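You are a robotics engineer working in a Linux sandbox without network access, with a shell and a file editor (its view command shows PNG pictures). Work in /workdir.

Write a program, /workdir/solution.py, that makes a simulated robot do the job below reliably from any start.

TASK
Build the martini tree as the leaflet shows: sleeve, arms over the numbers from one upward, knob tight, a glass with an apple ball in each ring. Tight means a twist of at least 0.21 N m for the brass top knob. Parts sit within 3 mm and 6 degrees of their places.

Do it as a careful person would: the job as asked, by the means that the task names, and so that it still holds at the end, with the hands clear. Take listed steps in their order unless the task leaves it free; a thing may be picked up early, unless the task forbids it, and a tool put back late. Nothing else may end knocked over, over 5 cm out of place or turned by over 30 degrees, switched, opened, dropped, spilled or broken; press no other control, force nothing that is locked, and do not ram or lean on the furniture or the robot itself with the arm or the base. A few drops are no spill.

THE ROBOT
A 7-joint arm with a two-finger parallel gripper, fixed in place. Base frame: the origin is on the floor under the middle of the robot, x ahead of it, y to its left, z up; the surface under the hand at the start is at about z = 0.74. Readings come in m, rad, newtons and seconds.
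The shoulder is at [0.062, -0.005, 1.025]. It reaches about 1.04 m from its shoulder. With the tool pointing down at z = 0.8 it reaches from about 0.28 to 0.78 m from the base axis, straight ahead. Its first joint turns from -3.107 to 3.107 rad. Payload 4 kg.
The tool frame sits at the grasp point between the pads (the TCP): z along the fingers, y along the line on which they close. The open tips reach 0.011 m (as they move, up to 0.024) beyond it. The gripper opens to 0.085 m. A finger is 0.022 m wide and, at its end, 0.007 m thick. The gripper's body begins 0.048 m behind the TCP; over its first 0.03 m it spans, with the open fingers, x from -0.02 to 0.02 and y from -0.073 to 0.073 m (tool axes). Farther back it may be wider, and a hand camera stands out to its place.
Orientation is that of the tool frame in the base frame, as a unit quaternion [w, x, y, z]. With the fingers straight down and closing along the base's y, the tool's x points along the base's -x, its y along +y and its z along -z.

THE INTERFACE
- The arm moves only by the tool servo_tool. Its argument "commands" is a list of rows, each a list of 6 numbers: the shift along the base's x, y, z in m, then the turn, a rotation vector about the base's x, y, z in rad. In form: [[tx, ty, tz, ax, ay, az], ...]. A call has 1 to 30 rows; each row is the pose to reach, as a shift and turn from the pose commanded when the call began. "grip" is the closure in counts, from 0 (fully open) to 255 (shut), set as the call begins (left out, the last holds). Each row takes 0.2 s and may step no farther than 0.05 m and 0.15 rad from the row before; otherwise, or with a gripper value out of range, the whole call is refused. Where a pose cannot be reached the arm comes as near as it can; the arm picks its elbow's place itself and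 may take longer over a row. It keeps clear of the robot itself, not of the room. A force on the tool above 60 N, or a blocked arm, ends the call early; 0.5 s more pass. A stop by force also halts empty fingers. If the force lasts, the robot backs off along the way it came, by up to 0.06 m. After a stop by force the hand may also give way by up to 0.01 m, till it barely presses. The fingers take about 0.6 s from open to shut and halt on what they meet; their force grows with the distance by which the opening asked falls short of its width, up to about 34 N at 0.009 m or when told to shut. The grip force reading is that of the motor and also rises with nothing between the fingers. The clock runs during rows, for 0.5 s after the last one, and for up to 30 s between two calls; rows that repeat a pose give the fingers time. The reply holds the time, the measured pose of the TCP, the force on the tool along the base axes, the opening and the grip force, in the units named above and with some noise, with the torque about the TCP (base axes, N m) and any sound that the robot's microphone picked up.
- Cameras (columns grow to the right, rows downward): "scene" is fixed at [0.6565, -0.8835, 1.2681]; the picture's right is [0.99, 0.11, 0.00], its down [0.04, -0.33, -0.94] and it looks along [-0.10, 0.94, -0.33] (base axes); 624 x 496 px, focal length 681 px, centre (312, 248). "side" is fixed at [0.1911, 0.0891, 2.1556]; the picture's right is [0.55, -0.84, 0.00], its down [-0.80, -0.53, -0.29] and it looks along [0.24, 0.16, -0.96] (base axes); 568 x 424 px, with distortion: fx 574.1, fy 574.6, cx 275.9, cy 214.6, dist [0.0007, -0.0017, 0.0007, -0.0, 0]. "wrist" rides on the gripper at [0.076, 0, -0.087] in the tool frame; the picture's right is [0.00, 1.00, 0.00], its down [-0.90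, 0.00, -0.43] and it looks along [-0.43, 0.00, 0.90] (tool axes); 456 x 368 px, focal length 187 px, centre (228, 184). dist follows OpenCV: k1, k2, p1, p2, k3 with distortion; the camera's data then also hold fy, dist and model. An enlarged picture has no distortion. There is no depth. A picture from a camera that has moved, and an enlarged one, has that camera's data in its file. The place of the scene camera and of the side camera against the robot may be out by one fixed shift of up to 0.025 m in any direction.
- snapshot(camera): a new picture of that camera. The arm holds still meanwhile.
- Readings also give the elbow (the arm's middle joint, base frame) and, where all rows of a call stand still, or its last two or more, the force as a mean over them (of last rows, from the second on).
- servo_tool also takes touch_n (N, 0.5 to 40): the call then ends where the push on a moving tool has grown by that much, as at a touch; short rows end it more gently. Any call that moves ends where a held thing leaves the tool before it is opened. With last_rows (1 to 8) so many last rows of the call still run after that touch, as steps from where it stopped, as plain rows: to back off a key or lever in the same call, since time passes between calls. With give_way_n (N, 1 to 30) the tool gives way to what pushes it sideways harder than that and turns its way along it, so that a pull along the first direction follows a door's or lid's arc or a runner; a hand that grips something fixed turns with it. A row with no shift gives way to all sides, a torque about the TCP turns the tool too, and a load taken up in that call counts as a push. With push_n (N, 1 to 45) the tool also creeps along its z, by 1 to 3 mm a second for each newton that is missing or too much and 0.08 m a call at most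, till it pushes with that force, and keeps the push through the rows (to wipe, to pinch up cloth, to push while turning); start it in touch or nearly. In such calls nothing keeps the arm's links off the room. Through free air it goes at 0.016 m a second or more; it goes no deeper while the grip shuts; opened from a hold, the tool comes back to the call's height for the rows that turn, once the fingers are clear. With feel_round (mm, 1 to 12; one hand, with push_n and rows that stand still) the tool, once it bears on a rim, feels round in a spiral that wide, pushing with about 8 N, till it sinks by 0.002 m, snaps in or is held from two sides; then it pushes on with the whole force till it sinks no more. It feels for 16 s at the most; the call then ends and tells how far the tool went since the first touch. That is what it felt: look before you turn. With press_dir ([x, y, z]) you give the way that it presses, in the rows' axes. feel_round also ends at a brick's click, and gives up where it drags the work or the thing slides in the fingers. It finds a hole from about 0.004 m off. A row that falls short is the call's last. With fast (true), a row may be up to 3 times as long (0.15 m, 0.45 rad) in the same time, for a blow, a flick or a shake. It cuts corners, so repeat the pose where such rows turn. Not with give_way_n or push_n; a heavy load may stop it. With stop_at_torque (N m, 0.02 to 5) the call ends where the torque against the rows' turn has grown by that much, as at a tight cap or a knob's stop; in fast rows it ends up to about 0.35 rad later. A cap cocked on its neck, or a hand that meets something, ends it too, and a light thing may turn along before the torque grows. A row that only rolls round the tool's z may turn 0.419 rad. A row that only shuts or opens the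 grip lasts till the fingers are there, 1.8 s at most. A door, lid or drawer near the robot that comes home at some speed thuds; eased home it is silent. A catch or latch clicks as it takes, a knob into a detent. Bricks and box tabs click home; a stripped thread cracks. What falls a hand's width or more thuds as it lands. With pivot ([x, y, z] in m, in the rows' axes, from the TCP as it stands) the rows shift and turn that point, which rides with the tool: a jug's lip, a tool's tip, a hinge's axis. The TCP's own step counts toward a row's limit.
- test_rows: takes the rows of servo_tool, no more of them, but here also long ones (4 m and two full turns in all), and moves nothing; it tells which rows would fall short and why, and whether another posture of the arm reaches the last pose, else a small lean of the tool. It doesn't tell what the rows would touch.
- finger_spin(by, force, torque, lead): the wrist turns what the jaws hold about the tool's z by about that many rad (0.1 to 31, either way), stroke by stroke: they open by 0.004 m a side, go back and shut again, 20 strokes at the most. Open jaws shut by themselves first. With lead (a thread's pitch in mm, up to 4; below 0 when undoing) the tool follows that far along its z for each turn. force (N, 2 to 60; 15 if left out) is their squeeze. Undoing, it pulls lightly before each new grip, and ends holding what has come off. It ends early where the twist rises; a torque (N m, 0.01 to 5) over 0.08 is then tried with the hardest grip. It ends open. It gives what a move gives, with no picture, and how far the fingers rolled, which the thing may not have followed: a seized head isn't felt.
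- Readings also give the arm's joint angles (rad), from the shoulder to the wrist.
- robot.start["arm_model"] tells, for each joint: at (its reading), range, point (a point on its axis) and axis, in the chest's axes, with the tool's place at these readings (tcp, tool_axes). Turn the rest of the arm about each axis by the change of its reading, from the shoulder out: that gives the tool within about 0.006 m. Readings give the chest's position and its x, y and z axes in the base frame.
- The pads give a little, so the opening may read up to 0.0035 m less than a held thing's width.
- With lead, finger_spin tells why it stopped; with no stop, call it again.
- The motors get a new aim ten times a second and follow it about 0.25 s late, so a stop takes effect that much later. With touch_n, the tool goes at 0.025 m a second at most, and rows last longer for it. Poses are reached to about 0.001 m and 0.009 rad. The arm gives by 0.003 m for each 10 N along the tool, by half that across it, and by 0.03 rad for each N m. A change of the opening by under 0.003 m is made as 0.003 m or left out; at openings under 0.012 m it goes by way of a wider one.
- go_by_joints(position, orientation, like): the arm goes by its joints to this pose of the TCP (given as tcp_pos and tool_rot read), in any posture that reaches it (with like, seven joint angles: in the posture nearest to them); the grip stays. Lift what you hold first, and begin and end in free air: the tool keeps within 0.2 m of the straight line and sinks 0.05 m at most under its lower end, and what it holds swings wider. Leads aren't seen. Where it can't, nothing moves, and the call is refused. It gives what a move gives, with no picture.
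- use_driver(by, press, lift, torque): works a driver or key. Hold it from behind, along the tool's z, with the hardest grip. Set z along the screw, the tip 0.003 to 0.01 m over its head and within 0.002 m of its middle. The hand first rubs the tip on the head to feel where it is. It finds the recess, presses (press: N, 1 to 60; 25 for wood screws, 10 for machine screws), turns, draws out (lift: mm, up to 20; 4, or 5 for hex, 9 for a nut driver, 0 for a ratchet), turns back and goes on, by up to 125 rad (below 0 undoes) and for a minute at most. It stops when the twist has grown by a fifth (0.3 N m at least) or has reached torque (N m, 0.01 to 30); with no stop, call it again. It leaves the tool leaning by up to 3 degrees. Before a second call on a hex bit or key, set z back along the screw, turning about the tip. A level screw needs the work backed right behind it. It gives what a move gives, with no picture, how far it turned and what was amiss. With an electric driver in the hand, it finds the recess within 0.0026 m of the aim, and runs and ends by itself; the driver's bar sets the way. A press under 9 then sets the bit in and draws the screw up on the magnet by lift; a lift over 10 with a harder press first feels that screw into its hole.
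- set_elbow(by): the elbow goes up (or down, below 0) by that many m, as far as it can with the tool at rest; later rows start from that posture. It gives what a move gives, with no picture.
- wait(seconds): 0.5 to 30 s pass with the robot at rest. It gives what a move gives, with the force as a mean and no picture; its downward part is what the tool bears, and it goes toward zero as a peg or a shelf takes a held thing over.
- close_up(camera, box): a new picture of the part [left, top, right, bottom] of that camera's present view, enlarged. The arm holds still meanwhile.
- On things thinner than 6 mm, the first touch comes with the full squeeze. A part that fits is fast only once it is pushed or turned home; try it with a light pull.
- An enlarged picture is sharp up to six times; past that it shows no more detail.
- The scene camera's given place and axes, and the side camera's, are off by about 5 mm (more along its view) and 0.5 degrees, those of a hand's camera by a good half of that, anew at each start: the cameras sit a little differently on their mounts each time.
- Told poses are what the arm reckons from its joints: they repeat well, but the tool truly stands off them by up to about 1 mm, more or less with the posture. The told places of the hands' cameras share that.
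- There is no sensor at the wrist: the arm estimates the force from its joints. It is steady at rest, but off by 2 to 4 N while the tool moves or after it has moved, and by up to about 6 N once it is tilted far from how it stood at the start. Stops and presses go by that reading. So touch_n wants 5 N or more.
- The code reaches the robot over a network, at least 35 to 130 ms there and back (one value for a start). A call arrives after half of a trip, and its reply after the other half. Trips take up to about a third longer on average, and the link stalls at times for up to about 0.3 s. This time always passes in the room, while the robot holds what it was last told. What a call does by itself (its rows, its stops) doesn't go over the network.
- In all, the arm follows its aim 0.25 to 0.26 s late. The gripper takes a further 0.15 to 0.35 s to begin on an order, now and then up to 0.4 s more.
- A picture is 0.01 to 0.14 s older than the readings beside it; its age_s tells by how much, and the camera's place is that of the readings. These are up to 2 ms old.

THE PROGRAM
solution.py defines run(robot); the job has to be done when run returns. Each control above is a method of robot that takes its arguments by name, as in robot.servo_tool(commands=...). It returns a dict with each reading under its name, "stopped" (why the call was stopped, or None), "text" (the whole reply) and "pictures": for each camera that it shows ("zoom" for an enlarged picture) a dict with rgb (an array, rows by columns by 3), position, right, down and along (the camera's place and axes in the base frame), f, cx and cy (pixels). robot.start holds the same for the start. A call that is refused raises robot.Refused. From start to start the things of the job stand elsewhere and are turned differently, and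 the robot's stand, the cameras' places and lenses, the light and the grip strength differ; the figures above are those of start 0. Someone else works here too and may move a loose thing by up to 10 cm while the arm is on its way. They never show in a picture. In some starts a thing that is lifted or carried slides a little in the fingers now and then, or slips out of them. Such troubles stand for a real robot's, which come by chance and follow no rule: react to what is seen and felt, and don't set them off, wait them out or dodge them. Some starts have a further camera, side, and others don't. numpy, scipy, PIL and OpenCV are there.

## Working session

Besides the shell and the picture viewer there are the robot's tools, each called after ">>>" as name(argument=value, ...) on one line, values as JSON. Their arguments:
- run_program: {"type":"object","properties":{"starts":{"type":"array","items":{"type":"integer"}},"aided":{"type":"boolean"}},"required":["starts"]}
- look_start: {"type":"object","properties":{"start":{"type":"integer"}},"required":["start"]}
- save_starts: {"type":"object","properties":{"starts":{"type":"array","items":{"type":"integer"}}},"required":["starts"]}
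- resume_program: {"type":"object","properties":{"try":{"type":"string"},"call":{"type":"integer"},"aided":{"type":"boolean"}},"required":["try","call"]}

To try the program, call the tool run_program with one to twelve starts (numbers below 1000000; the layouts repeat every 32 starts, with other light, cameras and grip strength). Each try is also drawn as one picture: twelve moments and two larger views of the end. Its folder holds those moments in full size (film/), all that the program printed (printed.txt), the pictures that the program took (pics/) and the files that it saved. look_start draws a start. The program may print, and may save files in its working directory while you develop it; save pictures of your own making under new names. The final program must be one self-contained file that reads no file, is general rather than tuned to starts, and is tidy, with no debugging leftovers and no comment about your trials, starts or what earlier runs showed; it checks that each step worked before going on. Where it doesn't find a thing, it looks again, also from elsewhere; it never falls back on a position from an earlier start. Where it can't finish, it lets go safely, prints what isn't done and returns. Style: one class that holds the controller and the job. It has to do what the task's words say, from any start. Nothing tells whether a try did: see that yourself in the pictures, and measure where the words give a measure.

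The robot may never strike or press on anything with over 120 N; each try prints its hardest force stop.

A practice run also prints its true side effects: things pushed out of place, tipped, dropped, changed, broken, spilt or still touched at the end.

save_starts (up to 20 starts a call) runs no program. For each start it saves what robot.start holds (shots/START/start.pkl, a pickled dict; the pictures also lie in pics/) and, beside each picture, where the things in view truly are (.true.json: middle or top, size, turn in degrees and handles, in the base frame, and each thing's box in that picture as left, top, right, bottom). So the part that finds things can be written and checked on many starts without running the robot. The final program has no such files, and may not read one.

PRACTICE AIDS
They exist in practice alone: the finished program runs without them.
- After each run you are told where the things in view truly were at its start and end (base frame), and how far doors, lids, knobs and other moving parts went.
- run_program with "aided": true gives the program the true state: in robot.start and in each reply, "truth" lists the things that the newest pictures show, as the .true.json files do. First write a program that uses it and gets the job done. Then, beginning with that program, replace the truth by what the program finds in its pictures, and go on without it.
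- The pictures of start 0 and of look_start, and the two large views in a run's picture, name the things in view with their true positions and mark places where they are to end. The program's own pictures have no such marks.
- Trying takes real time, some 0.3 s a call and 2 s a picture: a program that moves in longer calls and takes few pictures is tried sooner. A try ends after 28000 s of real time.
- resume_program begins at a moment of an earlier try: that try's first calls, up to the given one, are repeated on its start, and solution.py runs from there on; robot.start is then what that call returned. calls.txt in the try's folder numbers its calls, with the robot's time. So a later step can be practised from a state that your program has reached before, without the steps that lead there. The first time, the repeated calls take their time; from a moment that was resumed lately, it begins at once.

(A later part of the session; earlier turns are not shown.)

```bash
cd /workdir && cat dev/p1_head.py
```

```text
"""Builds the martini tree: sleeve, five arms, knob, five glasses and five apple balls.

Everything is found with the hand camera by fitting the parts' outlines to its pictures.  Grips and
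routes are planned against what was seen, and every step is looked at before the next one begins.
Lengths are in metres, poses are 4 x 4 matrices in the base frame.
"""
from contextlib import suppress
from functools import lru_cache, partial
from itertools import combinations, islice, product
from types import SimpleNamespace as Record

import cv2
import numpy as np
from numpy.linalg import inv, norm
from scipy.ndimage import gaussian_filter1d
from scipy.optimize import linear_sum_assignment
from scipy.spatial import ConvexHull, cKDTree
from scipy.spatial.transform import Rotation

DEG = np.pi / 180
UP = np.array([0.0, 0.0, 1.0])

# The room and the kit.  A part's origin is the middle of its underside (a ball's is its centre).
TABLE, BOARD = 0.740, 0.008
DISC, SHOULDER, ROD_TOP, ROD_FLAT, BORE_FLAT = 0.0145, 0.2205, 0.237, 0.0069, 0.00723
SLEEVE, HUB, HUB_RADIUS = 0.070, 0.028, 0.014
RING_AT, RING_INNER, RING_OUTER, RING_TOP, BAR = 0.085, 0.0205, 0.0245, 0.008, 0.0045
RIM, RIM_RADIUS, GLASS_WAIST, BALL, BALL_SEAT = 0.085, 0.028, 0.073, 0.011, 0.0635
PITCH_MM, TIGHT = 1.25, 0.21
ASKEW = 3.5 * DEG  # a glass that leans more is set into its ring again
CROWN = 0.125  # the tree needs this much room round its rod
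KIT = {"arm": 5, "sleeve": 1, "glass": 5, "ball": 5, "knob": 1}
STEPS = [(kind, number) for kind in ("sleeve", "arm", "knob", "glass", "ball") for number in range(KIT[kind])]
SURE = {"base": 0.5, "arm": 0.62, "sleeve": 0.55, "glass": 0.46, "ball": 0.5, "knob": 0.55}  # least score of a fit
PROFILES = {  # (radius, height) of the turned shapes
    "base": [(0.0746, 0), (0.0745, DISC - 0.0005)],
    "sleeve": [(HUB_RADIUS, 0), (HUB_RADIUS, SLEEVE)],
    "arm": [(HUB_RADIUS, 0), (HUB_RADIUS, HUB)],
    "knob": [(0.012, 0), (0.012, 0.013), (0.015, 0.016), (0.01485, 0.028), (0.007, 0.0335), (0, 0.035)],
    "glass": [(0.019, 0), (0.019, 0.002), (0.005, 0.005), (0.003, 0.009), (0.003, 0.045), (RIM_RADIUS, RIM)],
    "ball": [(BALL * np.cos(a), BALL * np.sin(a)) for a in np.linspace(-np.pi / 2, np.pi / 2, 9)],
}
DIGITS = (".###.. ####.. ..##.. ..##.. ..##.. ..##.. ..##.. ######", ".####. ##..## ....## ...##. ..##.. .##... ##.... ######",
          ".####. ##..## ....## ..###. ....## ....## ##..## .####.", "...##. ..###. ..###. .#.##. ##.##. ###### ...##. ...##.",
          "###### ##.... ##.... #####. ....## ....## ##..## .####.")
MIDDLE = {"base": (0, 0, DISC), "sleeve": (0, 0, SLEEVE / 2), "arm": (0.0475, 0, 0.008),
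          "knob": (0, 0, 0.018), "glass": (0, 0, 0.05), "ball": (0, 0, 0)}
PIVOT = {"base": DISC, "sleeve": SLEEVE / 2, "arm": HUB / 2, "knob": 0.018, "glass": GLASS_WAIST, "ball": 0}  # of a fit
# Ways to lie on level ground: roll and pitch in degrees, and the number of headings.
USUAL = {"arm": [(0, 0, 72)], "sleeve": [(0, 0, 1), (0, 90, 36)], "glass": [(0, 0, 1), (0, 84, 60)], "ball": [(0, 0, 1)],
         "knob": [(0, 0, 1), (0, 90, 20), (0, 77, 20), (0, 110, 20), (0, 138, 16)]}
UNUSUAL = {"arm": [(0, 11, 60), (0, -12, 60), (17, 0, 60), (-17, 0, 60), (180, 11, 60), (90, -7, 60), (-90, -7, 60)],
           "sleeve": [(0, 82, 36), (0, 12, 12)], "glass": [(0, 180, 1), (0, 77, 60), (0, 91, 60), (0, 12, 12)],
           "knob": [(0, 124, 18), (0, 160, 10), (0, 180, 1), (0, 20, 8)]}
PARKED = {"arm": [(0, 0, 18), (90, -7, 8), (-90, -7, 8), (180, 11, 8)], "sleeve": [(0, 0, 1), (0, 180, 1), (0, 90, 12)],
          "glass": [(0, 0, 1), (0, 84, 12)], "ball": [(0, 0, 1)], "knob": [(0, 0, 1), (0, 90, 12)]}


class Mishap(Exception):
    """A step did not go as planned; it is worth another try."""


class NoWay(Mishap):
    """The arm cannot get to a pose; another pose may do."""


# ---------------------------------------------------------------------------------------- geometry

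def pose(origin=(0, 0, 0), axes=None):
    result = np.zeros(np.shape(origin)[:-1] + (4, 4)) + np.eye(4)
    result[..., :3, 3] = origin
    if axes is not None:
        result[..., :3, :3] = axes
    return result


def turn(axis, angle):
    """Pose or poses turned about the axis "x", "y" or "z"."""
    i, j = {"x": (1, 2), "y": (2, 0), "z": (0, 1)}[axis]
    result = np.zeros(np.shape(angle) + (4, 4)) + np.eye(4)
    result[..., i, i] = result[..., j, j] = np.cos(angle)
    result[..., j, i] = np.sin(angle)
    result[..., i, j] = -np.sin(angle)
    return result


def shifted(start, shift=(0, 0, 0), twist=(0, 0, 0), about=None):
    """The pose after a shift and a turn about a point (its origin unless given), in base axes."""
    about = start[:3, 3] if about is None else about
    return pose(about + shift, cv2.Rodrigues(np.array(twist, float))[0]) @ pose(-about) @ start


def difference(start, end):
    """Shift and rotation vector that lead from one pose to the other."""
    return np.r_[end[:3, 3] - start[:3, 3], Rotation.from_matrix(end[:3, :3] @ start[:3, :3].T).as_rotvec()]


def carry(frame, points):
    return np.asarray(points) @ frame[:3, :3].T + frame[:3, 3]


def unit(vectors):
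    return vectors / (norm(vectors, axis=-1, keepdims=True) + 1e-12)


def heading(angle):
    return np.stack([np.cos(angle), np.sin(angle), np.zeros_like(angle)], -1)


# ------------------------------------------------------------------------------------------ shapes

def circle(radius, height, x=0.0, gap=0.0):
    """Points and tangents, side by side, round a level circle."""
    angles = np.linspace(gap, 2 * np.pi - gap, int(np.clip(radius * 3500, 16, 120)), endpoint=False)
    return np.c_[radius * heading(angles) + (x, 0, height), heading(angles + np.pi / 2)]


def line(start, end, step=0.0018):
    start, end = np.array(start, float), np.array(end, float)
    count = int(np.clip(norm(end - start) / step, 2, 40))
    share = (np.arange(count)[:, None] + 0.75) / (count + 0.5)
    return np.c_[start + share * (end - start), np.tile(unit(end - start), (count, 1))]


def corners(flat, height):
    """Corners of the pentagon that has a flat towards x."""
    return heading((36 + 72 * np.arange(5)) * DEG) * flat / np.cos(36 * DEG) + height * UP


def pentagon(flat, height):
    points = corners(flat, height)
    return np.vstack([line(points[i - 1], points[i], 0.0012) for i in range(5)])


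def flanks(profile, eye):
    """The lines along which the eye grazes a turned shape."""
    lines = [np.zeros((0, 6))]
    for (r0, z0), (r1, z1) in zip(profile, profile[1:]):
        cosine = (r0 + (r1 - r0) / (z1 - z0) * (eye[2] - z0)) / (norm(eye[:2]) + 1e-9)
        if abs(cosine) < 0.95 and z1 - z0 > 0.0025:
            for side in (-1, 1):
                out = heading(np.arctan2(eye[1], eye[0]) + side * np.arccos(cosine))
                lines.append(line(r0 * out + z0 * UP, r1 * out + z1 * UP))
    return np.vstack(lines)


def solid(kind, points, skin=0.0002):
    """Whether points in a part's frame lie in it, deeper than the skin."""
    x, y, z = np.moveaxis(points, -1, 0)
    radii, heights = np.transpose(PROFILES[kind])
    radius = np.hypot(x, y)
    across = radius * np.cos((np.arctan2(y, x) + 36 * DEG) % (72 * DEG) - 36 * DEG)
    inside = (radius < np.interp(z, heights, radii) - skin) & (z > heights[0] + skin) & (z < heights[-1] - skin)
    if kind in ("sleeve", "arm") and skin < 0.001:
        inside &= across > BORE_FLAT + skin / 4
    if kind == "arm":
        ring = np.hypot(x - RING_AT, y)
        flat = (abs(y) < BAR - skin) & (x > 0.012) & (x < RING_AT - RING_INNER - skin)
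        flat |= (ring > RING_INNER + skin) & (ring < RING_OUTER - skin)
        inside |= flat & (z > skin) & (z < RING_TOP - skin)
    if kind == "base":
        inside |= (z > 0) & np.where(z < SHOULDER - skin, across < ROD_FLAT - skin,
                                     (radius < 0.004 - skin) & (z < ROD_TOP - 0.001))
    return inside


def outline(kind, eye):
    """Points and tangents on the edges of a part that an eye at this place in its frame sees."""
    profile = PROFILES[kind]
    if kind == "ball":
        facing = Rotation.align_vectors(eye, UP)[0].as_matrix()
        rim = circle(BALL * np.sqrt(1 - (BALL / norm(eye)) ** 2), BALL ** 2 / norm(eye))
        return np.c_[rim[:, :3] @ facing.T, rim[:, 3:] @ facing.T]
    if kind == "glass":
        edges = [circle(0.019, 0.001), flanks(profile[3:5], eye)]
        unhidden = [circle(RIM_RADIUS, RIM), circle(0.0264, RIM)[::2], flanks(profile[4:], eye)]
        if eye[2] - 0.047 > 0.9 * norm(eye[:2]):  # the bottom of the bowl shows
            unhidden += [circle(0.0041, 0.0466), circle(0.0022, 0.0467)]
    else:
        edges, unhidden = [flanks(profile, eye)] + [circle(*corner) for corner in profile[:4]], []
    if kind in ("sleeve", "arm"):
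        edges += [pentagon(BORE_FLAT, height) for _, height in profile]
    if kind == "knob":
        edges.append(circle(0.0043, 0))
    if kind == "arm":
        for height in (0, RING_TOP):
            edges += [circle(radius, height, RING_AT, 0.3)[::2] for radius in (RING_INNER, RING_OUTER)]
            edges += [line((0.015, y, height), (0.06, y, height)) for y in (-BAR, BAR)]
    if kind == "base":
        edges += [pentagon(ROD_FLAT, SHOULDER), circle(0.003, ROD_TOP)]
        edges += [line(top - 0.06 * UP, top, 0.003) for top in corners(ROD_FLAT, SHOULDER)]
        for angle in 72 * DEG * np.arange(5):
            marks = carry(turn("z", angle), [(x, y, DISC) for y in (-0.00095, 0.00095) for x in (0.0193, 0.0407)])
            edges += [line(*marks[:2]), line(*marks[2:])]
    edges = np.vstack(edges)
    steps = np.r_[np.linspace(0.0006, 0.03, 24), np.linspace(0.036, 0.24 if kind == "base" else 0.09, 18)]
    rays = edges[:, None, :3] + steps[:, None] * unit(eye - edges[:, :3])[:, None]
    hidden = solid(kind, rays).any(1)
    if kind == "knob" and eye[2] > 0.04:  # from above it shows no creases, only its contour
        hidden |= solid(kind, 2 * edges[:, None, :3] - rays).any(1)
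    return np.vstack([edges[~hidden]] + unhidden)


@lru_cache(maxsize=None)
def sketch(kind, x, y, z):
    """A fixed number of outline points for an eye in the rounded direction x, y, z."""
    edges = outline(kind, 0.45 * unit(np.array([x, y, z + 0.01])) + MIDDLE[kind])
    return edges[np.linspace(0, len(edges) - 1, 64).astype(int)]


@lru_cache(maxsize=None)
def cloud(kind):
    """Points on the surface of a part, for the planning of moves."""
    profile = np.array(PROFILES[kind])
    if kind == "base":
        profile = np.r_[profile, [(0.0085, DISC), (0.0085, SHOULDER), (0.004, SHOULDER), (0.004, ROD_TOP)]]
    if kind in ("sleeve", "arm"):
        profile = np.r_[profile, [(0.008, profile[-1, 1])]]
    length = np.r_[0, np.cumsum(norm(np.diff(profile, axis=0), axis=1))]
    along = np.union1d(length, np.arange(0, length[-1], 0.004))
    rings = zip(*(np.interp(along, length, column) for column in profile.T))
    points = [circle(radius, height)[::1 if radius > 0.04 else 2, :3] for radius, height in rings]
    if kind == "arm":
        for height in (0, RING_TOP):
            points.append(circle(RING_OUTER, height, RING_AT)[::2, :3])
            points += [line((0.012, y, height), (0.062, y, height), 0.003)[:, :3] for y in (-BAR, BAR)]
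    return np.vstack(points)


def middle(thing):
    return carry(thing.pose, MIDDLE[thing.kind])


def surface(thing):
    return carry(thing.pose, cloud(thing.kind))


@lru_cache(maxsize=8)
def search_tree(poses, kinds, fixtures):
    """A search tree over the surfaces of parts and further points; poses and points come as bytes."""
    parts = [carry(frame, cloud(kind)) for frame, kind in zip(np.frombuffer(poses).reshape(-1, 4, 4), kinds)]
    return cKDTree(np.vstack(parts + [np.frombuffer(fixtures).reshape(-1, 3), SHOULDER_AT]), balanced_tree=False)


def overlap(first, second):
    """Whether two things, as they were seen, reach too far into each other to be both there."""
    return norm(middle(first) - middle(second)) < 0.15 and any(
        solid(one.kind, carry(inv(one.pose), np.vstack([surface(other), middle(other)])), 0.003).any()
        for one, other in ((first, second), (second, first)))


# -------------------------------------------------------------------------------- the hand and arm

OPEN = 0.085
FOREARM = 0.075  # the room that the forearm needs round its middle line
POINT_DOWN = turn("y", np.pi)
SHOULDER_AT, LINKS = np.array([0.06, 0.0, 1.025]), (0.4208, 0.3144, 0.3095)
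JOINT_LIMITS = np.array([3.054, 2.199, 3.054, 2.53, 3.054, 2.042, 3.054])
SWIVELS = np.array([0, -15, 15, -30, 30, -50, 50] * 2) * DEG


def fingertip(opening):
    """How far the fingers reach beyond the TCP."""
    return np.sqrt(0.0571 ** 2 - (opening / 2 - 0.0055) ** 2) - 0.0326


def hand_blocks(opening):
    """The hand as rows of x0, x1, y0, y1, z0, z1 and corner radius, in the tool frame with y mirrored."""
    y, tip = opening / 2, fingertip(opening)
    return np.array([
        (-0.011, 0.011, y, y + 0.008, tip - 0.038, tip, 0),                    # pad
        (-0.009, 0.009, y, y + 0.014, tip - 0.040, tip - 0.012, 0),            # back of the finger
        (-0.0195, 0.0195, y + 0.001, y + 0.016, tip - 0.058, tip - 0.040, 0),  # inner knuckle
        (-0.015, 0.015, y + 0.012, y + 0.033, tip - 0.060, tip - 0.038, 0),    # outer knuckle
        (-0.02, 0.02, -0.01, min(y + 0.047, 0.075), -0.100, -0.048, 0),        # palm and links
        (-0.0375, 0.0375, -0.0375, 0.0375, -0.250, -0.088, 0.0375),            # housing
        (-0.048, 0.048, -0.048, 0.048, -0.360, -0.250, 0.048),                 # wrist
        (-0.053, -0.029, -0.016, 0.016, -0.123, -0.085, 0),                    # connector box
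        (0.060, 0.096, -0.016, 0.016, -0.122, -0.089, 0),                      # camera
        (0.030, 0.070, -0.010, 0.010, -0.140, -0.108, 0),                      # its bracket
        (0.030, 0.075, -0.047, 0.047, -0.170, -0.142, 0),                      # the arm's sensor head
    ])


def hand_corners(opening):
    """The corners of the hand's blocks, with a fourth column of ones."""
    return np.array([(x, side * block[3], z, 1) for block in hand_blocks(opening)
                     for x, z, side in product(block[0:2], block[4:6], (-1, 1))])


def pad_edges(opening):
    """The edges of the two pads that the hand camera sees against the background."""
    tip, edges = fingertip(opening), []
    for side in (-1, 1):
        y = side * (opening / 2 + 0.00012)
        edges += [line((-0.011, y, tip - 0.034), (-0.011, y, tip - 0.008), 0.0007),
                  line((-0.005, y, tip), (0.005, y, tip), 0.0005),
                  line((0.0087, y + side * 0.002, tip), (0.0087, y + side * 0.005, tip), 0.0003)]
    return np.vstack(edges)


def hand_distance(points, opening):
    """Distance to the hand of points given in the tool frame."""
    blocks = hand_blocks(opening)
    low, high, rounding = blocks[:, 0:6:2], blocks[:, 1:6:2], blocks[:, 6]
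    mirrored = np.c_[points[:, 0], abs(points[:, 1]), points[:, 2]][:, None]
    x, y, z = np.moveaxis(np.maximum(low - mirrored, mirrored - high), -1, 0)
    across = np.hypot(np.maximum(x + rounding, 0), np.maximum(y + rounding, 0)) - rounding
    return np.hypot(np.maximum(across, 0), np.maximum(z, 0)).min(1)


def behind_hand(eye, points, opening, margin):
    """Whether the fingers or the palm hide these points from the eye; all in the tool frame."""
    blocks = hand_blocks(opening)[:5]
    low, high = blocks[:, 0:6:2] - margin, blocks[:, 1:6:2] + margin
    hidden, rays = np.zeros(len(points), bool), points - eye
    near = rays[:, 0] * (0.03 - eye[2]) < rays[:, 2] * (0.015 + margin - eye[0])
    for mirror in ((1, 1, 1), (1, -1, 1)):
        first, second = ((side - eye * mirror) / (rays[near, None] * mirror + 1e-9) for side in (low, high))
        enters, leaves = np.minimum(first, second).max(2), np.maximum(first, second).min(2)
        hidden[near] |= ((enters < leaves) & (enters < 1) & (leaves > 0)).any(1)
    return hidden


def forward(joints):
    """Elbow, wrist centre and tool pose for joint angles."""
    q = np.moveaxis(np.asarray(joints), -1, 0)
    elbow = pose(SHOULDER_AT) @ turn("z", q[0]) @ turn("y", q[1]) @ pose(LINKS[0] * UP)
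    wrist = elbow @ turn("z", -q[2]) @ turn("y", q[3]) @ pose(LINKS[1] * UP)
    tool = wrist @ turn("z", -q[4]) @ turn("y", q[5]) @ turn("z", np.pi - q[6]) @ pose(LINKS[2] * UP)
    return elbow[..., :3, 3], wrist[..., :3, 3], tool


def inverse(tools):
    """Joint angles for tool poses: one set for each swivel of the elbow and each flip of the wrist."""
    tools = np.asarray(tools)[..., None, :, :]
    upper, lower, hand = LINKS
    wrist = tools[..., :3, 3] - hand * tools[..., :3, 2] - SHOULDER_AT
    span, out = np.clip(norm(wrist, axis=-1, keepdims=True), 0.15, upper + lower - 1e-5), unit(wrist)
    up = unit(UP - out * out[..., 2:])
    along = (span ** 2 + upper ** 2 - lower ** 2) / (2 * span)
    bulge = np.cos(SWIVELS)[:, None] * up + np.sin(SWIVELS)[:, None] * np.cross(out, up)
    elbow = along * out + np.sqrt(upper ** 2 - along ** 2) * bulge
    q1, q2 = np.arctan2(elbow[..., 1], elbow[..., 0]), np.arccos(np.clip(elbow[..., 2] / upper, -1, 1))
    axes = turn("z", q1) @ turn("y", q2)
    forearm = np.einsum("...ji,...j->...i", axes[..., :3, :3], unit(span * out - elbow))
    q3, q4 = -np.arctan2(forearm[..., 1], forearm[..., 0]), np.arccos(np.clip(forearm[..., 2], -1, 1))
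    rest = np.swapaxes(axes @ turn("z", -q3) @ turn("y", q4), -1, -2) @ tools @ turn("z", np.pi)
    flip = np.repeat([1, -1], len(SWIVELS) // 2)
    q5 = -np.arctan2(flip * rest[..., 1, 2], flip * rest[..., 0, 2])
    q7 = -np.arctan2(flip * rest[..., 2, 1], -flip * rest[..., 2, 0])
    return np.stack([q1, q2, q3, q4, q5, flip * np.arccos(np.clip(rest[..., 2, 2], -1, 1)), q7], -1)


def mast_distance(joints):
    """How far the middle line of the arm keeps from the robot's own mast and the head on it."""
    elbow, wrist, tool = forward(joints)
    points = np.concatenate([np.linspace(SHOULDER_AT, elbow, 4), np.linspace(elbow, wrist, 4)[1:],
                             np.linspace(wrist, tool[..., :3, 3], 4)[1:]])
    mast = norm(points[..., :2] - (-0.06, 0.18), axis=-1) - 0.03
    head = norm(np.maximum(abs(points - (-0.04, 0.18, 1.515)) - (0.11, 0.10, 0.045), 0), axis=-1)
    return np.minimum(mast, head).min(0)


def postures(paths, current):
    """For each path of tool poses: the best joint angles along it and their cost (inf: out of reach)."""
    q = inverse(paths)
    room = JOINT_LIMITS - abs(q)
    room[..., 1] = np.minimum(room[..., 1], q[..., 1] + 0.05)
    room[..., 2] = 2.0 - abs(q[..., 2])
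    room[..., 3] = np.minimum(room[..., 3], q[..., 3] - 0.1)
    room[..., 5] = np.minimum(room[..., 5], abs(q[..., 5]) - 0.1)
    room = room.min(1)
    cost = 0.6 * abs(SWIVELS) + 3 * np.maximum(0.45 - room, 0).sum(-1) + 0.06 * abs(q[:, 0] - current).sum(-1)
    cost += 0.4 * (q[:, 0, :, 5] < 0) + 0.3 * abs(q[:, 0, :, 2])
    from_mast = mast_distance(q).min(1)
    cost += 30 * np.maximum(0.11 - from_mast, 0)
    cost[(room.min(-1) < 0.12) | (from_mast < 0.065) | (abs(np.diff(q, axis=1)) > 1.2).any((1, 3))] = np.inf
    best, index = cost.argmin(1), np.arange(len(q))
    return q[index, :, best], cost[index, best]


# ---------------------------------------------------------------------------------------- pictures

MARGIN = 100  # blank pixels round the edge planes


def project(view, points):
    """Column and row of points in a view."""
    local = (points - view.camera[:3, 3]) @ view.camera[:3, :3]
    return view.focal * local[..., :2] / np.maximum(local[..., 2:], 1e-3) + view.centre


def in_sight(view, points, border=3, margin=0.001):
    """Whether points are in the picture and not behind the hand."""
    pixels = project(view, points)
    seen = ((pixels > border) & (pixels < np.array(view.image.shape[1::-1]) - 1 - border)).all(1)
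    local = inv(view.tool)
    seen[seen] = ~behind_hand(carry(local, view.camera[:3, 3]), carry(local, points[seen]), view.opening, margin)
    return seen


def sample(image, pixels):
    """Interpolated values of an image at an array of columns and rows."""
    flat = pixels.reshape(len(pixels), -1, 2).astype(np.float32)
    values = cv2.remap(image, flat[..., 0], flat[..., 1], cv2.INTER_LINEAR, borderMode=cv2.BORDER_REPLICATE)
    return values.reshape(pixels.shape[:-1] + image.shape[2:])
```

```bash
cd /workdir && cat dev/p2_see.py
```

```text
def edge_field(image):
    """The colour gradient with its angle doubled, so that it has no sign, and the level of its noise."""
    smooth = cv2.GaussianBlur(image, (0, 0), 0.7)
    dx, dy = (cv2.Sobel(smooth, cv2.CV_32F, *order, scale=0.125) for order in ((1, 0), (0, 1)))
    field = np.dstack([(dx * dx - dy * dy).sum(2), 2 * (dx * dy).sum(2)])
    strength = np.sqrt(norm(field, axis=2, keepdims=True)) + 1e-6
    return field / strength, 1.0 + 3 * float(np.percentile(strength[::3, ::3], 30))


def edge_planes(view):
    """At half size, for each of eight directions: how much more of an edge is near than for the others."""
    strength = norm(view.edges, axis=2) + 1e-6
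    clear = strength ** 2 / (strength ** 2 + view.noise ** 2)
    planes = []
    for angle in np.arange(8) * np.pi / 4:
        aligned = np.maximum(view.edges @ np.float32([np.cos(angle), np.sin(angle)]) / strength, 0) ** 2
        near = cv2.dilate(cv2.blur(clear * aligned, (3, 3)), np.ones((3, 3)))
        planes.append(cv2.GaussianBlur(near, (0, 0), 1.0)[::2, ::2])
    planes = 100 * (planes - np.mean(planes, 0))
    return np.pad(planes.astype(np.int8), ((0, 0), (MARGIN, MARGIN), (MARGIN, MARGIN)))


def normals_of(view, edges):
    """Pixels and normals in a view of points with tangents."""
    pixels = project(view, edges[..., :3])
    return pixels, unit(project(view, edges[..., :3] + 1e-4 * edges[..., 3:]) - pixels)[..., ::-1] * (-1, 1)


def nearest_edges(view, pixels, normals, reach):
    """The offset along each normal to the most likely edge within reach, and how clear that edge is."""
    step = max(0.5, reach / 12)
    offsets = step * np.arange(-np.ceil(reach / step) - 1, np.ceil(reach / step) + 2)
    along = np.array([-1.2, 0, 1.2])[:, None] * (normals[:, None, ::-1] * (-1, 1))
    grid = pixels[:, None, None] + offsets[:, None, None] * normals[:, None, None] + along[:, None]
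    doubled = np.c_[normals[:, 0] ** 2 - normals[:, 1] ** 2, 2 * normals[:, 0] * normals[:, 1]]
    field = sample(view.edges, grid).mean(2)
    slope = np.maximum(np.einsum("ijk,ik->ij", field, doubled), 0) ** 3 / ((field ** 2).sum(2) + 1e-6)
    before, here, after = slope[:, :-2], slope[:, 1:-1], slope[:, 2:]
    weight = np.sqrt(here) * (here >= before) * (here > after) * np.exp(-(offsets[1:-1] / reach) ** 2)
    best = np.arange(len(pixels)), weight.argmax(1)
    between = 0.5 * (before - after)[best] / np.minimum((before - 2 * here + after)[best], -1e-6)
    strength = here[best] * (weight[best] > 0)
    return offsets[1:-1][best[1]] + step * between.clip(-1, 1), strength ** 2 / (strength ** 2 + view.noise ** 2)


def placed(frame, edges):
    return np.concatenate([carry(frame, edges[..., :3]), edges[..., 3:] @ frame[:3, :3].T], -1)


def visible_outline(view, kind, frame, others=()):
    """The edges of a part that a view shows, in the part's frame."""
    eye = view.camera[:3, 3]
    if not in_sight(view, carry(frame, cloud(kind)[::12])).any():
        return np.zeros((0, 6))
    edges = outline(kind, carry(inv(frame), eye))
    edges = edges[in_sight(view, carry(frame, edges[:, :3]))]
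    for other in others:
        if not solid(other.kind, carry(inv(other.pose) @ frame, [MIDDLE[kind]])).any():  # else a ball in its glass
            ends = carry(inv(other.pose) @ frame, edges[:, :3])
            rays = unit(carry(inv(other.pose), eye) - ends)
            size, towards = norm(cloud(other.kind) - MIDDLE[other.kind], axis=1).max(), MIDDLE[other.kind] - ends
            near = norm(np.cross(towards, rays), axis=1) < size
            steps = ((towards * rays).sum(1)[near, None] + np.arange(-size, size, 0.003)).clip(0.002)
            near[near] = solid(other.kind, ends[near, None] + steps[..., None] * rays[near, None], -0.0003).any(1)
            edges = edges[~near]
    return edges


def adjust(sights, spread, reaches, start=0):
    """The unknowns, each within its spread, that lay outlines on the edges in pictures, and how well they do.

    A sight is a view, outline points, a function of the unknowns that gives the pose of the outline, and
    the play: how far the arm's own error may have moved that one view.  The score is the share of the
    outlines that shows as an edge, less what chance would give.
    """
    sights = [sight for sight in sights if len(sight[1]) > 3]
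    count = len(spread)
    spread = np.r_[spread, np.repeat([sight[3] + 1e-7 for sight in sights], 2)]
    unknowns = np.zeros(len(spread))
    unknowns[:count] = start

    def drawn(number):
        view, edges, frame_of, _ = sights[number]
        edges = placed(frame_of(unknowns[:count]), edges)
        pixels, normals = normals_of(view, edges)
        per_metre = view.focal / norm(edges[:, :3].mean(0) - view.camera[:3, 3])
        return pixels, pixels + per_metre * unknowns[count + 2 * number:][:2], normals, per_metre

    for reach in reaches if sights else ():
        rows, offsets, weights, scales = [], [], [], []
        for number, (view, edges, frame_of, _) in enumerate(sights):
            plain, pixels, normals, per_metre = drawn(number)
            offset, clear = nearest_edges(view, pixels, normals, max(1.5, reach * per_metre))
            moved = [project(view, carry(frame_of(near), edges[:, :3])) for near in unknowns[:count] + 1e-5 * np.eye(count)]
            rows.append(np.c_[((moved - plain) * normals).sum(2).T / 1e-5,
                              np.kron(np.eye(len(sights))[number], per_metre * normals)])
            offsets.append(offset)
            weights.append(clear)
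            scales.append(np.full(len(edges), max(0.45, reach * per_metre / 4)))
        rows, offsets, weights, scales = map(np.concatenate, (rows, offsets, weights, scales))
        step = np.zeros(len(spread))
        for widen in (3, 2, 1, 1):
            robust = 0.15 * weights / (scales ** 2 + ((offsets - rows @ step) / widen) ** 2)
            step = np.linalg.solve(rows.T @ (robust[:, None] * rows) + np.diag(spread ** -2.0),
                                   rows.T @ (robust * offsets) - unknowns * spread ** -2.0)
        unknowns += step
    shown = [np.zeros(10)]
    for number, sight in enumerate(sights):
        _, pixels, normals, per_metre = drawn(number)
        along, across = (nearest_edges(sight[0], pixels, way, max(1.5, 0.0005 * per_metre))[1]
                         for way in (normals, normals[:, ::-1] * (-1, 1)))
        shown.append(along - across)
    return unknowns[:count], np.concatenate(shown).mean()


def fit(kind, expected, views, stages, others, start=np.zeros(6)):
    """Lays a part's outline on the views, in stages that each give the spread of shift and turn, and the reaches."""
    def frame_of(unknowns):
        return shifted(expected, unknowns[:3], unknowns[3:], carry(expected, PIVOT[kind] * UP))

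    play = 0.0004 * any(norm(view.tool - views[0].tool) > 0.05 for view in views)
    spread, reaches = stages[-1]
    for spread, reaches in [*stages, (spread, (min(reaches) + 2 * play, min(reaches), 0.0005))]:
        sights = [(view, visible_outline(view, kind, frame_of(start), others), frame_of, play) for view in views]
        start, score = adjust(sights, np.array(spread), reaches, start)
    return Record(pose=frame_of(start), score=score, expected=expected, change=start)


def best_fit(kind, expected, views, spread, reach, others):
    """The best fit near any of the expected poses, of which the first is the most likely.

    As a fit can catch on the wrong one of two close edges, it is tried in several ways and from several places.
    """
    def merit(found):
        return found.score - 0.004 * ((found.change / spread) ** 2).sum() - 0.08 * (found.expected is not first)

    first, *further = expected
    narrow, wide = (spread, (0.001, 0.0007)), (spread, np.geomspace(reach, 0.001, 5))
    untilted = np.minimum(spread, (1, 1, 1, 0.001, 0.001, 1)), wide[1]
    ways = [(first, [narrow]), (first, [untilted, narrow])] + [(frame, [wide, narrow]) for frame in (first, *further)]
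    best = max((fit(kind, frame, views, stages, others) for frame, stages in ways), key=merit)
    hops = np.c_[0.0016 * heading(np.arange(6) * 60 * DEG) @ views[0].camera[:3, :3].T, np.zeros((6, 3))]
    return max([best] + [fit(kind, best.expected, views, [narrow], others, best.change + hop) for hop in hops], key=merit)


def resting_poses(kind, ways):
    """The poses of a part that lies on level ground in one of these ways, with its middle over the origin."""
    poses = []
    for roll, pitch, count in ways[kind]:
        lying = turn("y", pitch * DEG) @ turn("x", roll * DEG) @ pose(-np.array(MIDDLE[kind]))
        lying[2, 3] -= carry(lying, cloud(kind))[:, 2].min()
        poses.extend(turn("z", 2 * np.pi * np.arange(count) / count) @ lying)
    return np.array(poses)


def scan(kind, rests, spots, views):
    """For each spot on the ground, the resting pose in which the part suits the views best, and how well."""
    scores, counts = np.zeros((len(spots), len(rests))), np.full(len(spots), 0.3)
    size = 0.042 if kind in ("glass", "sleeve") else 0.07  # within a patch all spots share one perspective
    _, patches = np.unique(np.c_[np.floor(spots[:, :2] / size), spots[:, 2]], axis=0, return_inverse=True)
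    lift = np.median(rests[:, 2] @ np.r_[MIDDLE[kind], 1]) * UP
    for view in views:
        seen = in_sight(view, spots + lift, border=15, margin=0.004)
        planes = view.planes = edge_planes(view) if view.planes is None else view.planes
        strides = np.array([1, planes.shape[2], planes[0].size])
        for patch in np.unique(patches[seen]):
            members = np.flatnonzero(seen & (patches == patch))
            centre = spots[members].mean(0)
            looks = np.rint(4 * unit(view.camera[:3, 3] - centre - lift) @ rests[:, :3, :3]).astype(int)
            edges = np.array([sketch(kind, *look) for look in looks.tolist()])
            edges = (edges.reshape(len(rests), -1, 3) @ np.swapaxes(rests[:, :3, :3], 1, 2)).reshape(edges.shape)
            edges[..., :3] += rests[:, None, :3, 3] + centre
            pixels, normals = normals_of(view, edges)
            offsets = np.rint((pixels - project(view, centre + lift)) / 2).clip(1 - MARGIN, MARGIN - 1)
            directions = np.rint(np.arctan2(normals[..., 1], normals[..., 0]) * 8 / np.pi) % 8
            steps = (np.dstack([offsets, directions]) @ strides).astype(np.int32)
            starts = ((np.rint(project(view, spots[members] + lift) / 2) + MARGIN) @ strides[:2]).astype(np.int32)
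            scores[members] += planes.take(steps.T[:, :, None] + starts).sum(0, dtype=np.int16).T / (100 * len(steps.T))
            counts[members] += 1
    return scores.argmax(1), scores.max(1) / counts


def grid(centre, half, step, height=TABLE):
    """Rows and columns of points in a level square."""
    across = np.arange(-half, half, step)
    return np.dstack(np.broadcast_arrays(centre[0] + across[None], centre[1] + across[:, None], height))


def oblong(centre, outward, depth, width):
    """Points in a level oblong that reaches so far outward and so far sideways from its centre, both ways."""
    offsets = list(product(np.linspace(-depth, depth, 9), np.linspace(-width, width, 15)))
    return centre + np.array(offsets) @ (outward, np.cross(UP, outward))


def colours(views, points):
    """The median colour of points over the views that show them; nan where none does."""
    flat = points.reshape(-1, 3)
    layers = np.full((len(views),) + flat.shape, np.nan, np.float32)
    for layer, view in zip(layers, views):
        seen = in_sight(view, flat, margin=0.003)
        layer[seen] = sample(view.image, project(view, points)).reshape(-1, 3)[seen]
    return np.ma.median(np.ma.masked_invalid(layers), 0).filled(np.nan).reshape(points.shape)


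def dark_disc(view):
    """The pose of the base, but for fifths of a turn, from a disc darker than all around it."""
    points = grid(view.camera[:3, 3], 0.7, 0.004, TABLE + DISC)
    light = np.log(colours([view], points).mean(2) + 10)
    contrasts = []
    for x, y, _ in heading(np.arange(24) * 15 * DEG):
        inner, outer = (np.roll(light, (-round(y * cells), -round(x * cells)), (0, 1)) for cells in (17, 22))
        contrasts.append(np.nan_to_num(outer - inner, nan=-0.3).clip(-0.3, 0.5))
    contrast = cv2.GaussianBlur(np.mean(contrasts, 0), (0, 0), 1) * (norm(points[..., :2], axis=2) > 0.25)
    if contrast.max() < 0.33:
        raise Mishap("saw no dark disc")
    return turned_to_marks(pose(points.reshape(-1, 3)[contrast.argmax()] - DISC * UP), [view], 0)


def turned_to_marks(base, views, least=0.12):
    """The pose of the base, turned so that its five marks lie on the light lines, if the views show those clearly."""
    angles = np.arange(-144, 1296) * DEG / 4
    points = carry(base, np.linspace(0.022, 0.039, 12)[:, None, None] * heading(angles) + DISC * UP)
    light = np.log([colours([view], points).mean(2) + 10 for view in views])
    ridges = np.nan_to_num(light - np.maximum(np.roll(light, 24, 2), np.roll(light, -24, 2))).clip(0, 0.6)
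    ridges = gaussian_filter1d(ridges.sum(0).reshape(-1, 288).mean(0), 3, mode="wrap")
    return base @ turn("z", angles[ridges.argmax()] * (ridges.max() > least))


def calibrate(base, views):
    """The pose of the base and the error of the camera's told place that suit the views best, and the score."""
    def seen_from(view, unknowns):
        camera = view.told @ shifted(error, unknowns[6:9], unknowns[9:])
        return view.camera @ inv(camera) @ shifted(base, unknowns[:3], unknowns[3:6])

    error = np.eye(4)
    spread = np.array([0.01, 0.01, 0.0006, 0.0003, 0.0003, 0.1] + [0.004] * 3 + [0.006] * 3)
    for reaches in ((0.012, 0.008, 0.006, 0.004, 0.003, 0.002), (0.003, 0.002, 0.001, 0.0005)):
        sights = [(view, visible_outline(view, "base", base), partial(seen_from, view), 0.0005) for view in views]
        found, score = adjust(sights, spread, reaches)
        base, error = shifted(base, found[:3], found[3:6]), shifted(error, found[6:9], found[9:])
        for view in views:
            view.camera = view.told @ error
    return base, error, score


def finger_offset(views):
    """Where the views show the fingers, as a shift from the told tool frame."""
    fits = []
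    for start in 0.0015 * np.array(list(product((-1, 0, 1), (-1, 0, 1), (0,)))):
        sights = [(view, pad_edges(view.opening), lambda shift, view=view: view.tool @ pose(start + shift), 0) for view in views]
        shift, score = adjust(sights, np.full(3, 0.002), (0.002, 0.0015, 0.001, 0.001, 0.0005, 0.0005))
        fits.append((score, start + shift))
    return max(fits, key=lambda found: found[0])[1]


def read_numbers(base, views):
    """The angles in the base's frame at which the numbers one to five stand, and how sure that is."""
    def standard(patch):
        patch = cv2.GaussianBlur(np.nan_to_num(patch, nan=np.nanmedian(patch)), (0, 0), 1.5)
        return unit((patch - patch.mean()).ravel())

    digits = [standard(np.pad(cv2.resize(np.float32([[mark == "#" for mark in row] for row in digit.split()]), (30, 44)),
                              ((4, 4), (7, 7)))) for digit in DIGITS]
    square = np.dstack(np.broadcast_arrays(-np.arange(-25.5, 26)[:, None], -np.arange(-21.5, 22), 0)) * 0.0005
    angles, readings = 72 * DEG * np.arange(5), []
    for upward in 36 * DEG * np.arange(10):
        squares = np.vstack([carry(base @ pose(0.056 * heading(angle) + DISC * UP) @ turn("z", upward), square)
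                             for angle in angles])
        patches = [standard(patch) for patch in np.split(colours(views, squares).mean(2), 5)]
        likeness = np.array(digits) @ np.array(patches).T
        numbers, places = linear_sum_assignment(likeness, maximize=True)
        readings.append((likeness[numbers, places].mean(), angles[places]))
    return max(readings, key=lambda reading: reading[0])[::-1]


def chroma(colour, grey):
    """How much redder than green and how much yellower than blue a colour is, compared with a grey."""
    red, green, blue = np.moveaxis(np.log((colour + 4) / (grey + 4)), -1, 0)
    return red - green, green - blue


def table_grey(views, base):
    """The colour of the table round the base."""
    around = colours(views, carry(base, np.linspace(0.08, 0.095, 4)[:, None, None] * heading(np.arange(90) * 4 * DEG)))
    return np.nanmedian(around.reshape(-1, 3), axis=0)


def find_boards(views, base):
    """The two wooden boards next to the base."""
    points = grid(base[:3, 3], 0.6, 0.003, TABLE + BOARD)
    redder, yellower = chroma(colours(views, points), table_grey(views, base))
    wood = cv2.morphologyEx(((redder > -0.05) & (yellower > 0.22)).astype(np.uint8), cv2.MORPH_CLOSE, np.ones((3, 3)))
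    cv2.drawContours(wood, cv2.findContours(wood, cv2.RETR_EXTERNAL, cv2.CHAIN_APPROX_SIMPLE)[0], -1, 1, cv2.FILLED)
    wood = cv2.morphologyEx(wood, cv2.MORPH_OPEN, cv2.getStructuringElement(cv2.MORPH_ELLIPSE, (27, 27)))
    boards = []
    for contour in cv2.findContours(wood, cv2.RETR_EXTERNAL, cv2.CHAIN_APPROX_NONE)[0]:
        border = points[contour[:, 0, 1], contour[:, 0, 0]]
        centre, size, angle = cv2.minAreaRect(border[:, :2].astype(np.float32))
        if 0.1 < min(size) < 0.3 and 0.2 < max(size) < 0.5:
            frame = pose([*centre, TABLE]) @ turn("z", angle * DEG)
            border = carry(inv(frame), border)[:, :2]
            nearest = np.c_[size / np.float64(-2) - border, border - size / np.float64(2)].argmax(1)
            low, high = np.reshape([np.median(border[nearest == side, side % 2]) for side in range(4)], (2, 2))
            boards.append(Record(pose=frame @ pose([*(low + high) / 2, 0]), half=(high - low) / 2 + 0.002))
    return sorted(boards, key=lambda board: norm(board.pose[:3, 3] - base[:3, 3]))[:2]


def find_table(views, base, boards):
    """The outline of as much of the table as the views show."""
    points = grid(base[:3, 3], 0.9, 0.008)
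    plain = abs(sum(chroma(colours(views, points), table_grey(views, base)))) < 0.08
    plain |= norm(points - base[:3, 3], axis=2) < 0.12
    for board in boards:
        plain |= (abs(carry(inv(board.pose), points)[..., :2]) < board.half + 0.03).all(2)
    _, parts = cv2.connectedComponents(cv2.morphologyEx(plain.astype(np.uint8), cv2.MORPH_OPEN, np.ones((5, 5))))
    return cv2.convexHull(points[parts == parts[len(parts) // 2, len(parts) // 2], :2].astype(np.float32))[:, 0]


def within(border, points, margin=0.0):
    """Whether points lie over the convex hull of a border, farther inside than the margin."""
    sides = ConvexHull(border[:, :2]).equations
    return (points[:, :2] @ sides[:, :2].T + sides[:, 2]).max(1) < -margin


def fence(table):
    """Points that wall in the space over the table and between it and the robot."""
    posts = np.vstack([table, 0.3 * heading(np.arange(12) * 30 * DEG)[:, :2]])
    posts = posts[ConvexHull(posts).vertices]
    posts = np.vstack([np.linspace(a, b, int(norm(a - b) / 0.025) + 2) for a, b in zip(posts, np.roll(posts, 1, 0))])
    posts = posts[norm(posts, axis=1) > 0.33]
    return np.vstack([np.c_[posts, np.full(len(posts), height)] for height in np.arange(TABLE, 1.6, 0.03)])


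def busy(views, points):
    """Whether most of the views that show a point, and two at least, show some edge near it."""
    edged, shown = np.zeros((2, len(points)))
    for view in views:
        density = cv2.blur((norm(view.edges, axis=2) > 2 * view.noise).astype(np.float32), (41, 41))
        seen = in_sight(view, points, margin=0.003)
        columns, rows = project(view, points[seen]).astype(int).T
        edged[seen] += density[rows, columns] > 0.02
        shown += seen
    return (shown > 1) & (edged > 0.6 * shown)


def bare_table(views, base, table, grey):
    """Points on the table, each with its distance from the nearest place that is not bare."""
    points = grid(base[:3, 3], 0.7, 0.01)
    flat = points.reshape(-1, 3)
    bare = (abs(chroma(colours(views, points), grey)[0]) < 0.05).ravel() & ~busy(views, flat) & within(table, flat)
    room = 0.01 * cv2.distanceTransform(bare.reshape(points.shape[:2]).astype(np.uint8), cv2.DIST_L2, 5) + 0.01
    return np.c_[flat, room.ravel()][bare]


def has_its_colour(thing, views, grey):
    """Tells a knob and a ball from other round things of their size."""
    colour = np.nanmedian(colours(views, middle(thing) + 0.4 * cloud("ball")), axis=0)
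    redder, yellower = chroma(colour, grey)
    return {"knob": redder > 0 and yellower > 0.38, "ball": redder < 0.085}.get(thing.kind, True)


def search(kind, count, views, spots, known, grey, ways, strictness):
    """Up to so many parts of a kind that the views show at the spots, apart from the known things."""
    rests = resting_poses(kind, ways)
    best, scores = scan(kind, rests, spots, views)
    candidates, found = [], []
    for _ in range(2 * count + 10):
        index = scores.argmax()
        thing = Record(kind=kind, pose=pose(spots[index]) @ rests[best[index]])
        if scores[index] < 0.15:
            break
        scores[norm(spots - spots[index], axis=1) < 0.012] = 0
        if not any(overlap(thing, other) for other in known):
            for reaches in ((0.005, 0.004, 0.003, 0.002), (0.002, 0.001)):
                fitted = fit(kind, thing.pose, views, [([0.003] * 3 + [0.15] * 3, reaches)], known)
                thing.pose, thing.score = fitted.pose, fitted.score
            if thing.score > strictness * SURE[kind] and has_its_colour(thing, views, grey):
                candidates.append(thing)
    for thing in sorted(candidates, key=lambda thing: -thing.score):
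        if len(found) < count and not any(overlap(thing, other) for other in known + found):
            found.append(thing)
    return found


def matched_points(views):
    """Points in space where features of two views match and their rays meet."""
    sift, matcher, features, found = cv2.SIFT_create(2500), cv2.BFMatcher(), [], [np.zeros((0, 3))]
    for view in views:
        keys, looks = sift.detectAndCompute(view.image.mean(2).clip(0, 255).astype(np.uint8), None)
        if len(keys) > 2:
            rays = np.c_[(np.array([key.pt for key in keys]) - view.centre) / view.focal, np.ones(len(keys))]
            features.append((view.camera[:3, 3], unit(rays @ view.camera[:3, :3].T), looks))
    for (eye, rays, looks), (other_eye, other_rays, other_looks) in combinations(features, 2):
        pairs = [(best.queryIdx, best.trainIdx) for best, second in matcher.knnMatch(looks, other_looks, k=2)
                 if best.distance < 0.8 * second.distance]
        if pairs:
            first, second = rays[[pair[0] for pair in pairs]], other_rays[[pair[1] for pair in pairs]]
            across = np.cross(first, second)
            depth = (np.cross(other_eye - eye, second) * across).sum(1) / ((across ** 2).sum(1) + 1e-9)
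            good = (abs(unit(across) @ (other_eye - eye)) < 0.002) & (norm(across, axis=1) > 0.15) & (depth > 0.1)
            found.append(eye + depth[good, None] * first[good])
    return np.vstack(found)


def find_leaflets(views, random):
    """Points that cover the leaning leaflets and close off the room behind them."""
    points = matched_points(views)
    points = points[(points[:, 2] > TABLE + 0.02) & (points[:, 2] < TABLE + 0.4)]
    covers = []
    while len(points) > 25:
        picks = points[random.integers(len(points), size=(1500, 3))]
        normals = unit(np.cross(picks[:, 1] - picks[:, 0], picks[:, 2] - picks[:, 0]))
        near = abs(normals @ points.T - (normals * picks[:, 0]).sum(1)[:, None]) < 0.003
        near &= (norm(points - picks.mean(1)[:, None], axis=2) < 0.35) & (abs(abs(normals[:, 2:]) - 0.5) < 0.35)
        sheet = points[near[near.sum(1).argmax()]]
        points = points[~near[near.sum(1).argmax()]]
        sheet = sheet[cKDTree(sheet).query(sheet, 6)[0][:, -1] < 0.04]
        if len(sheet) < 25:
            break
        centre = sheet.mean(0)
        _, spreads, axes = np.linalg.svd(sheet - centre, full_matrices=False)
        if spreads[1] < 0.025 * np.sqrt(len(sheet)):
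            continue
        sideways = unit(np.cross(axes[2], UP))
        upward = np.cross(sideways, axes[2])
        left, right = np.sort((sheet - centre) @ sideways)[[0, -1]]
        top = max(((sheet - centre) @ upward).max() + 0.03, (TABLE + 0.28 - centre[2]) / upward[2])
        lengths = np.arange((TABLE - centre[2]) / upward[2], top, 0.008)
        face = centre + np.arange(left - 0.028, right + 0.032, 0.008)[:, None, None] * sideways + lengths[:, None] * upward
        rim = np.vstack([face[0], face[-1], face[:, -1]])[::2]
        covers.append(np.vstack([*face, *np.linspace(rim, rim * (1, 1, 0) + TABLE * UP, 14)]))
    return covers
```

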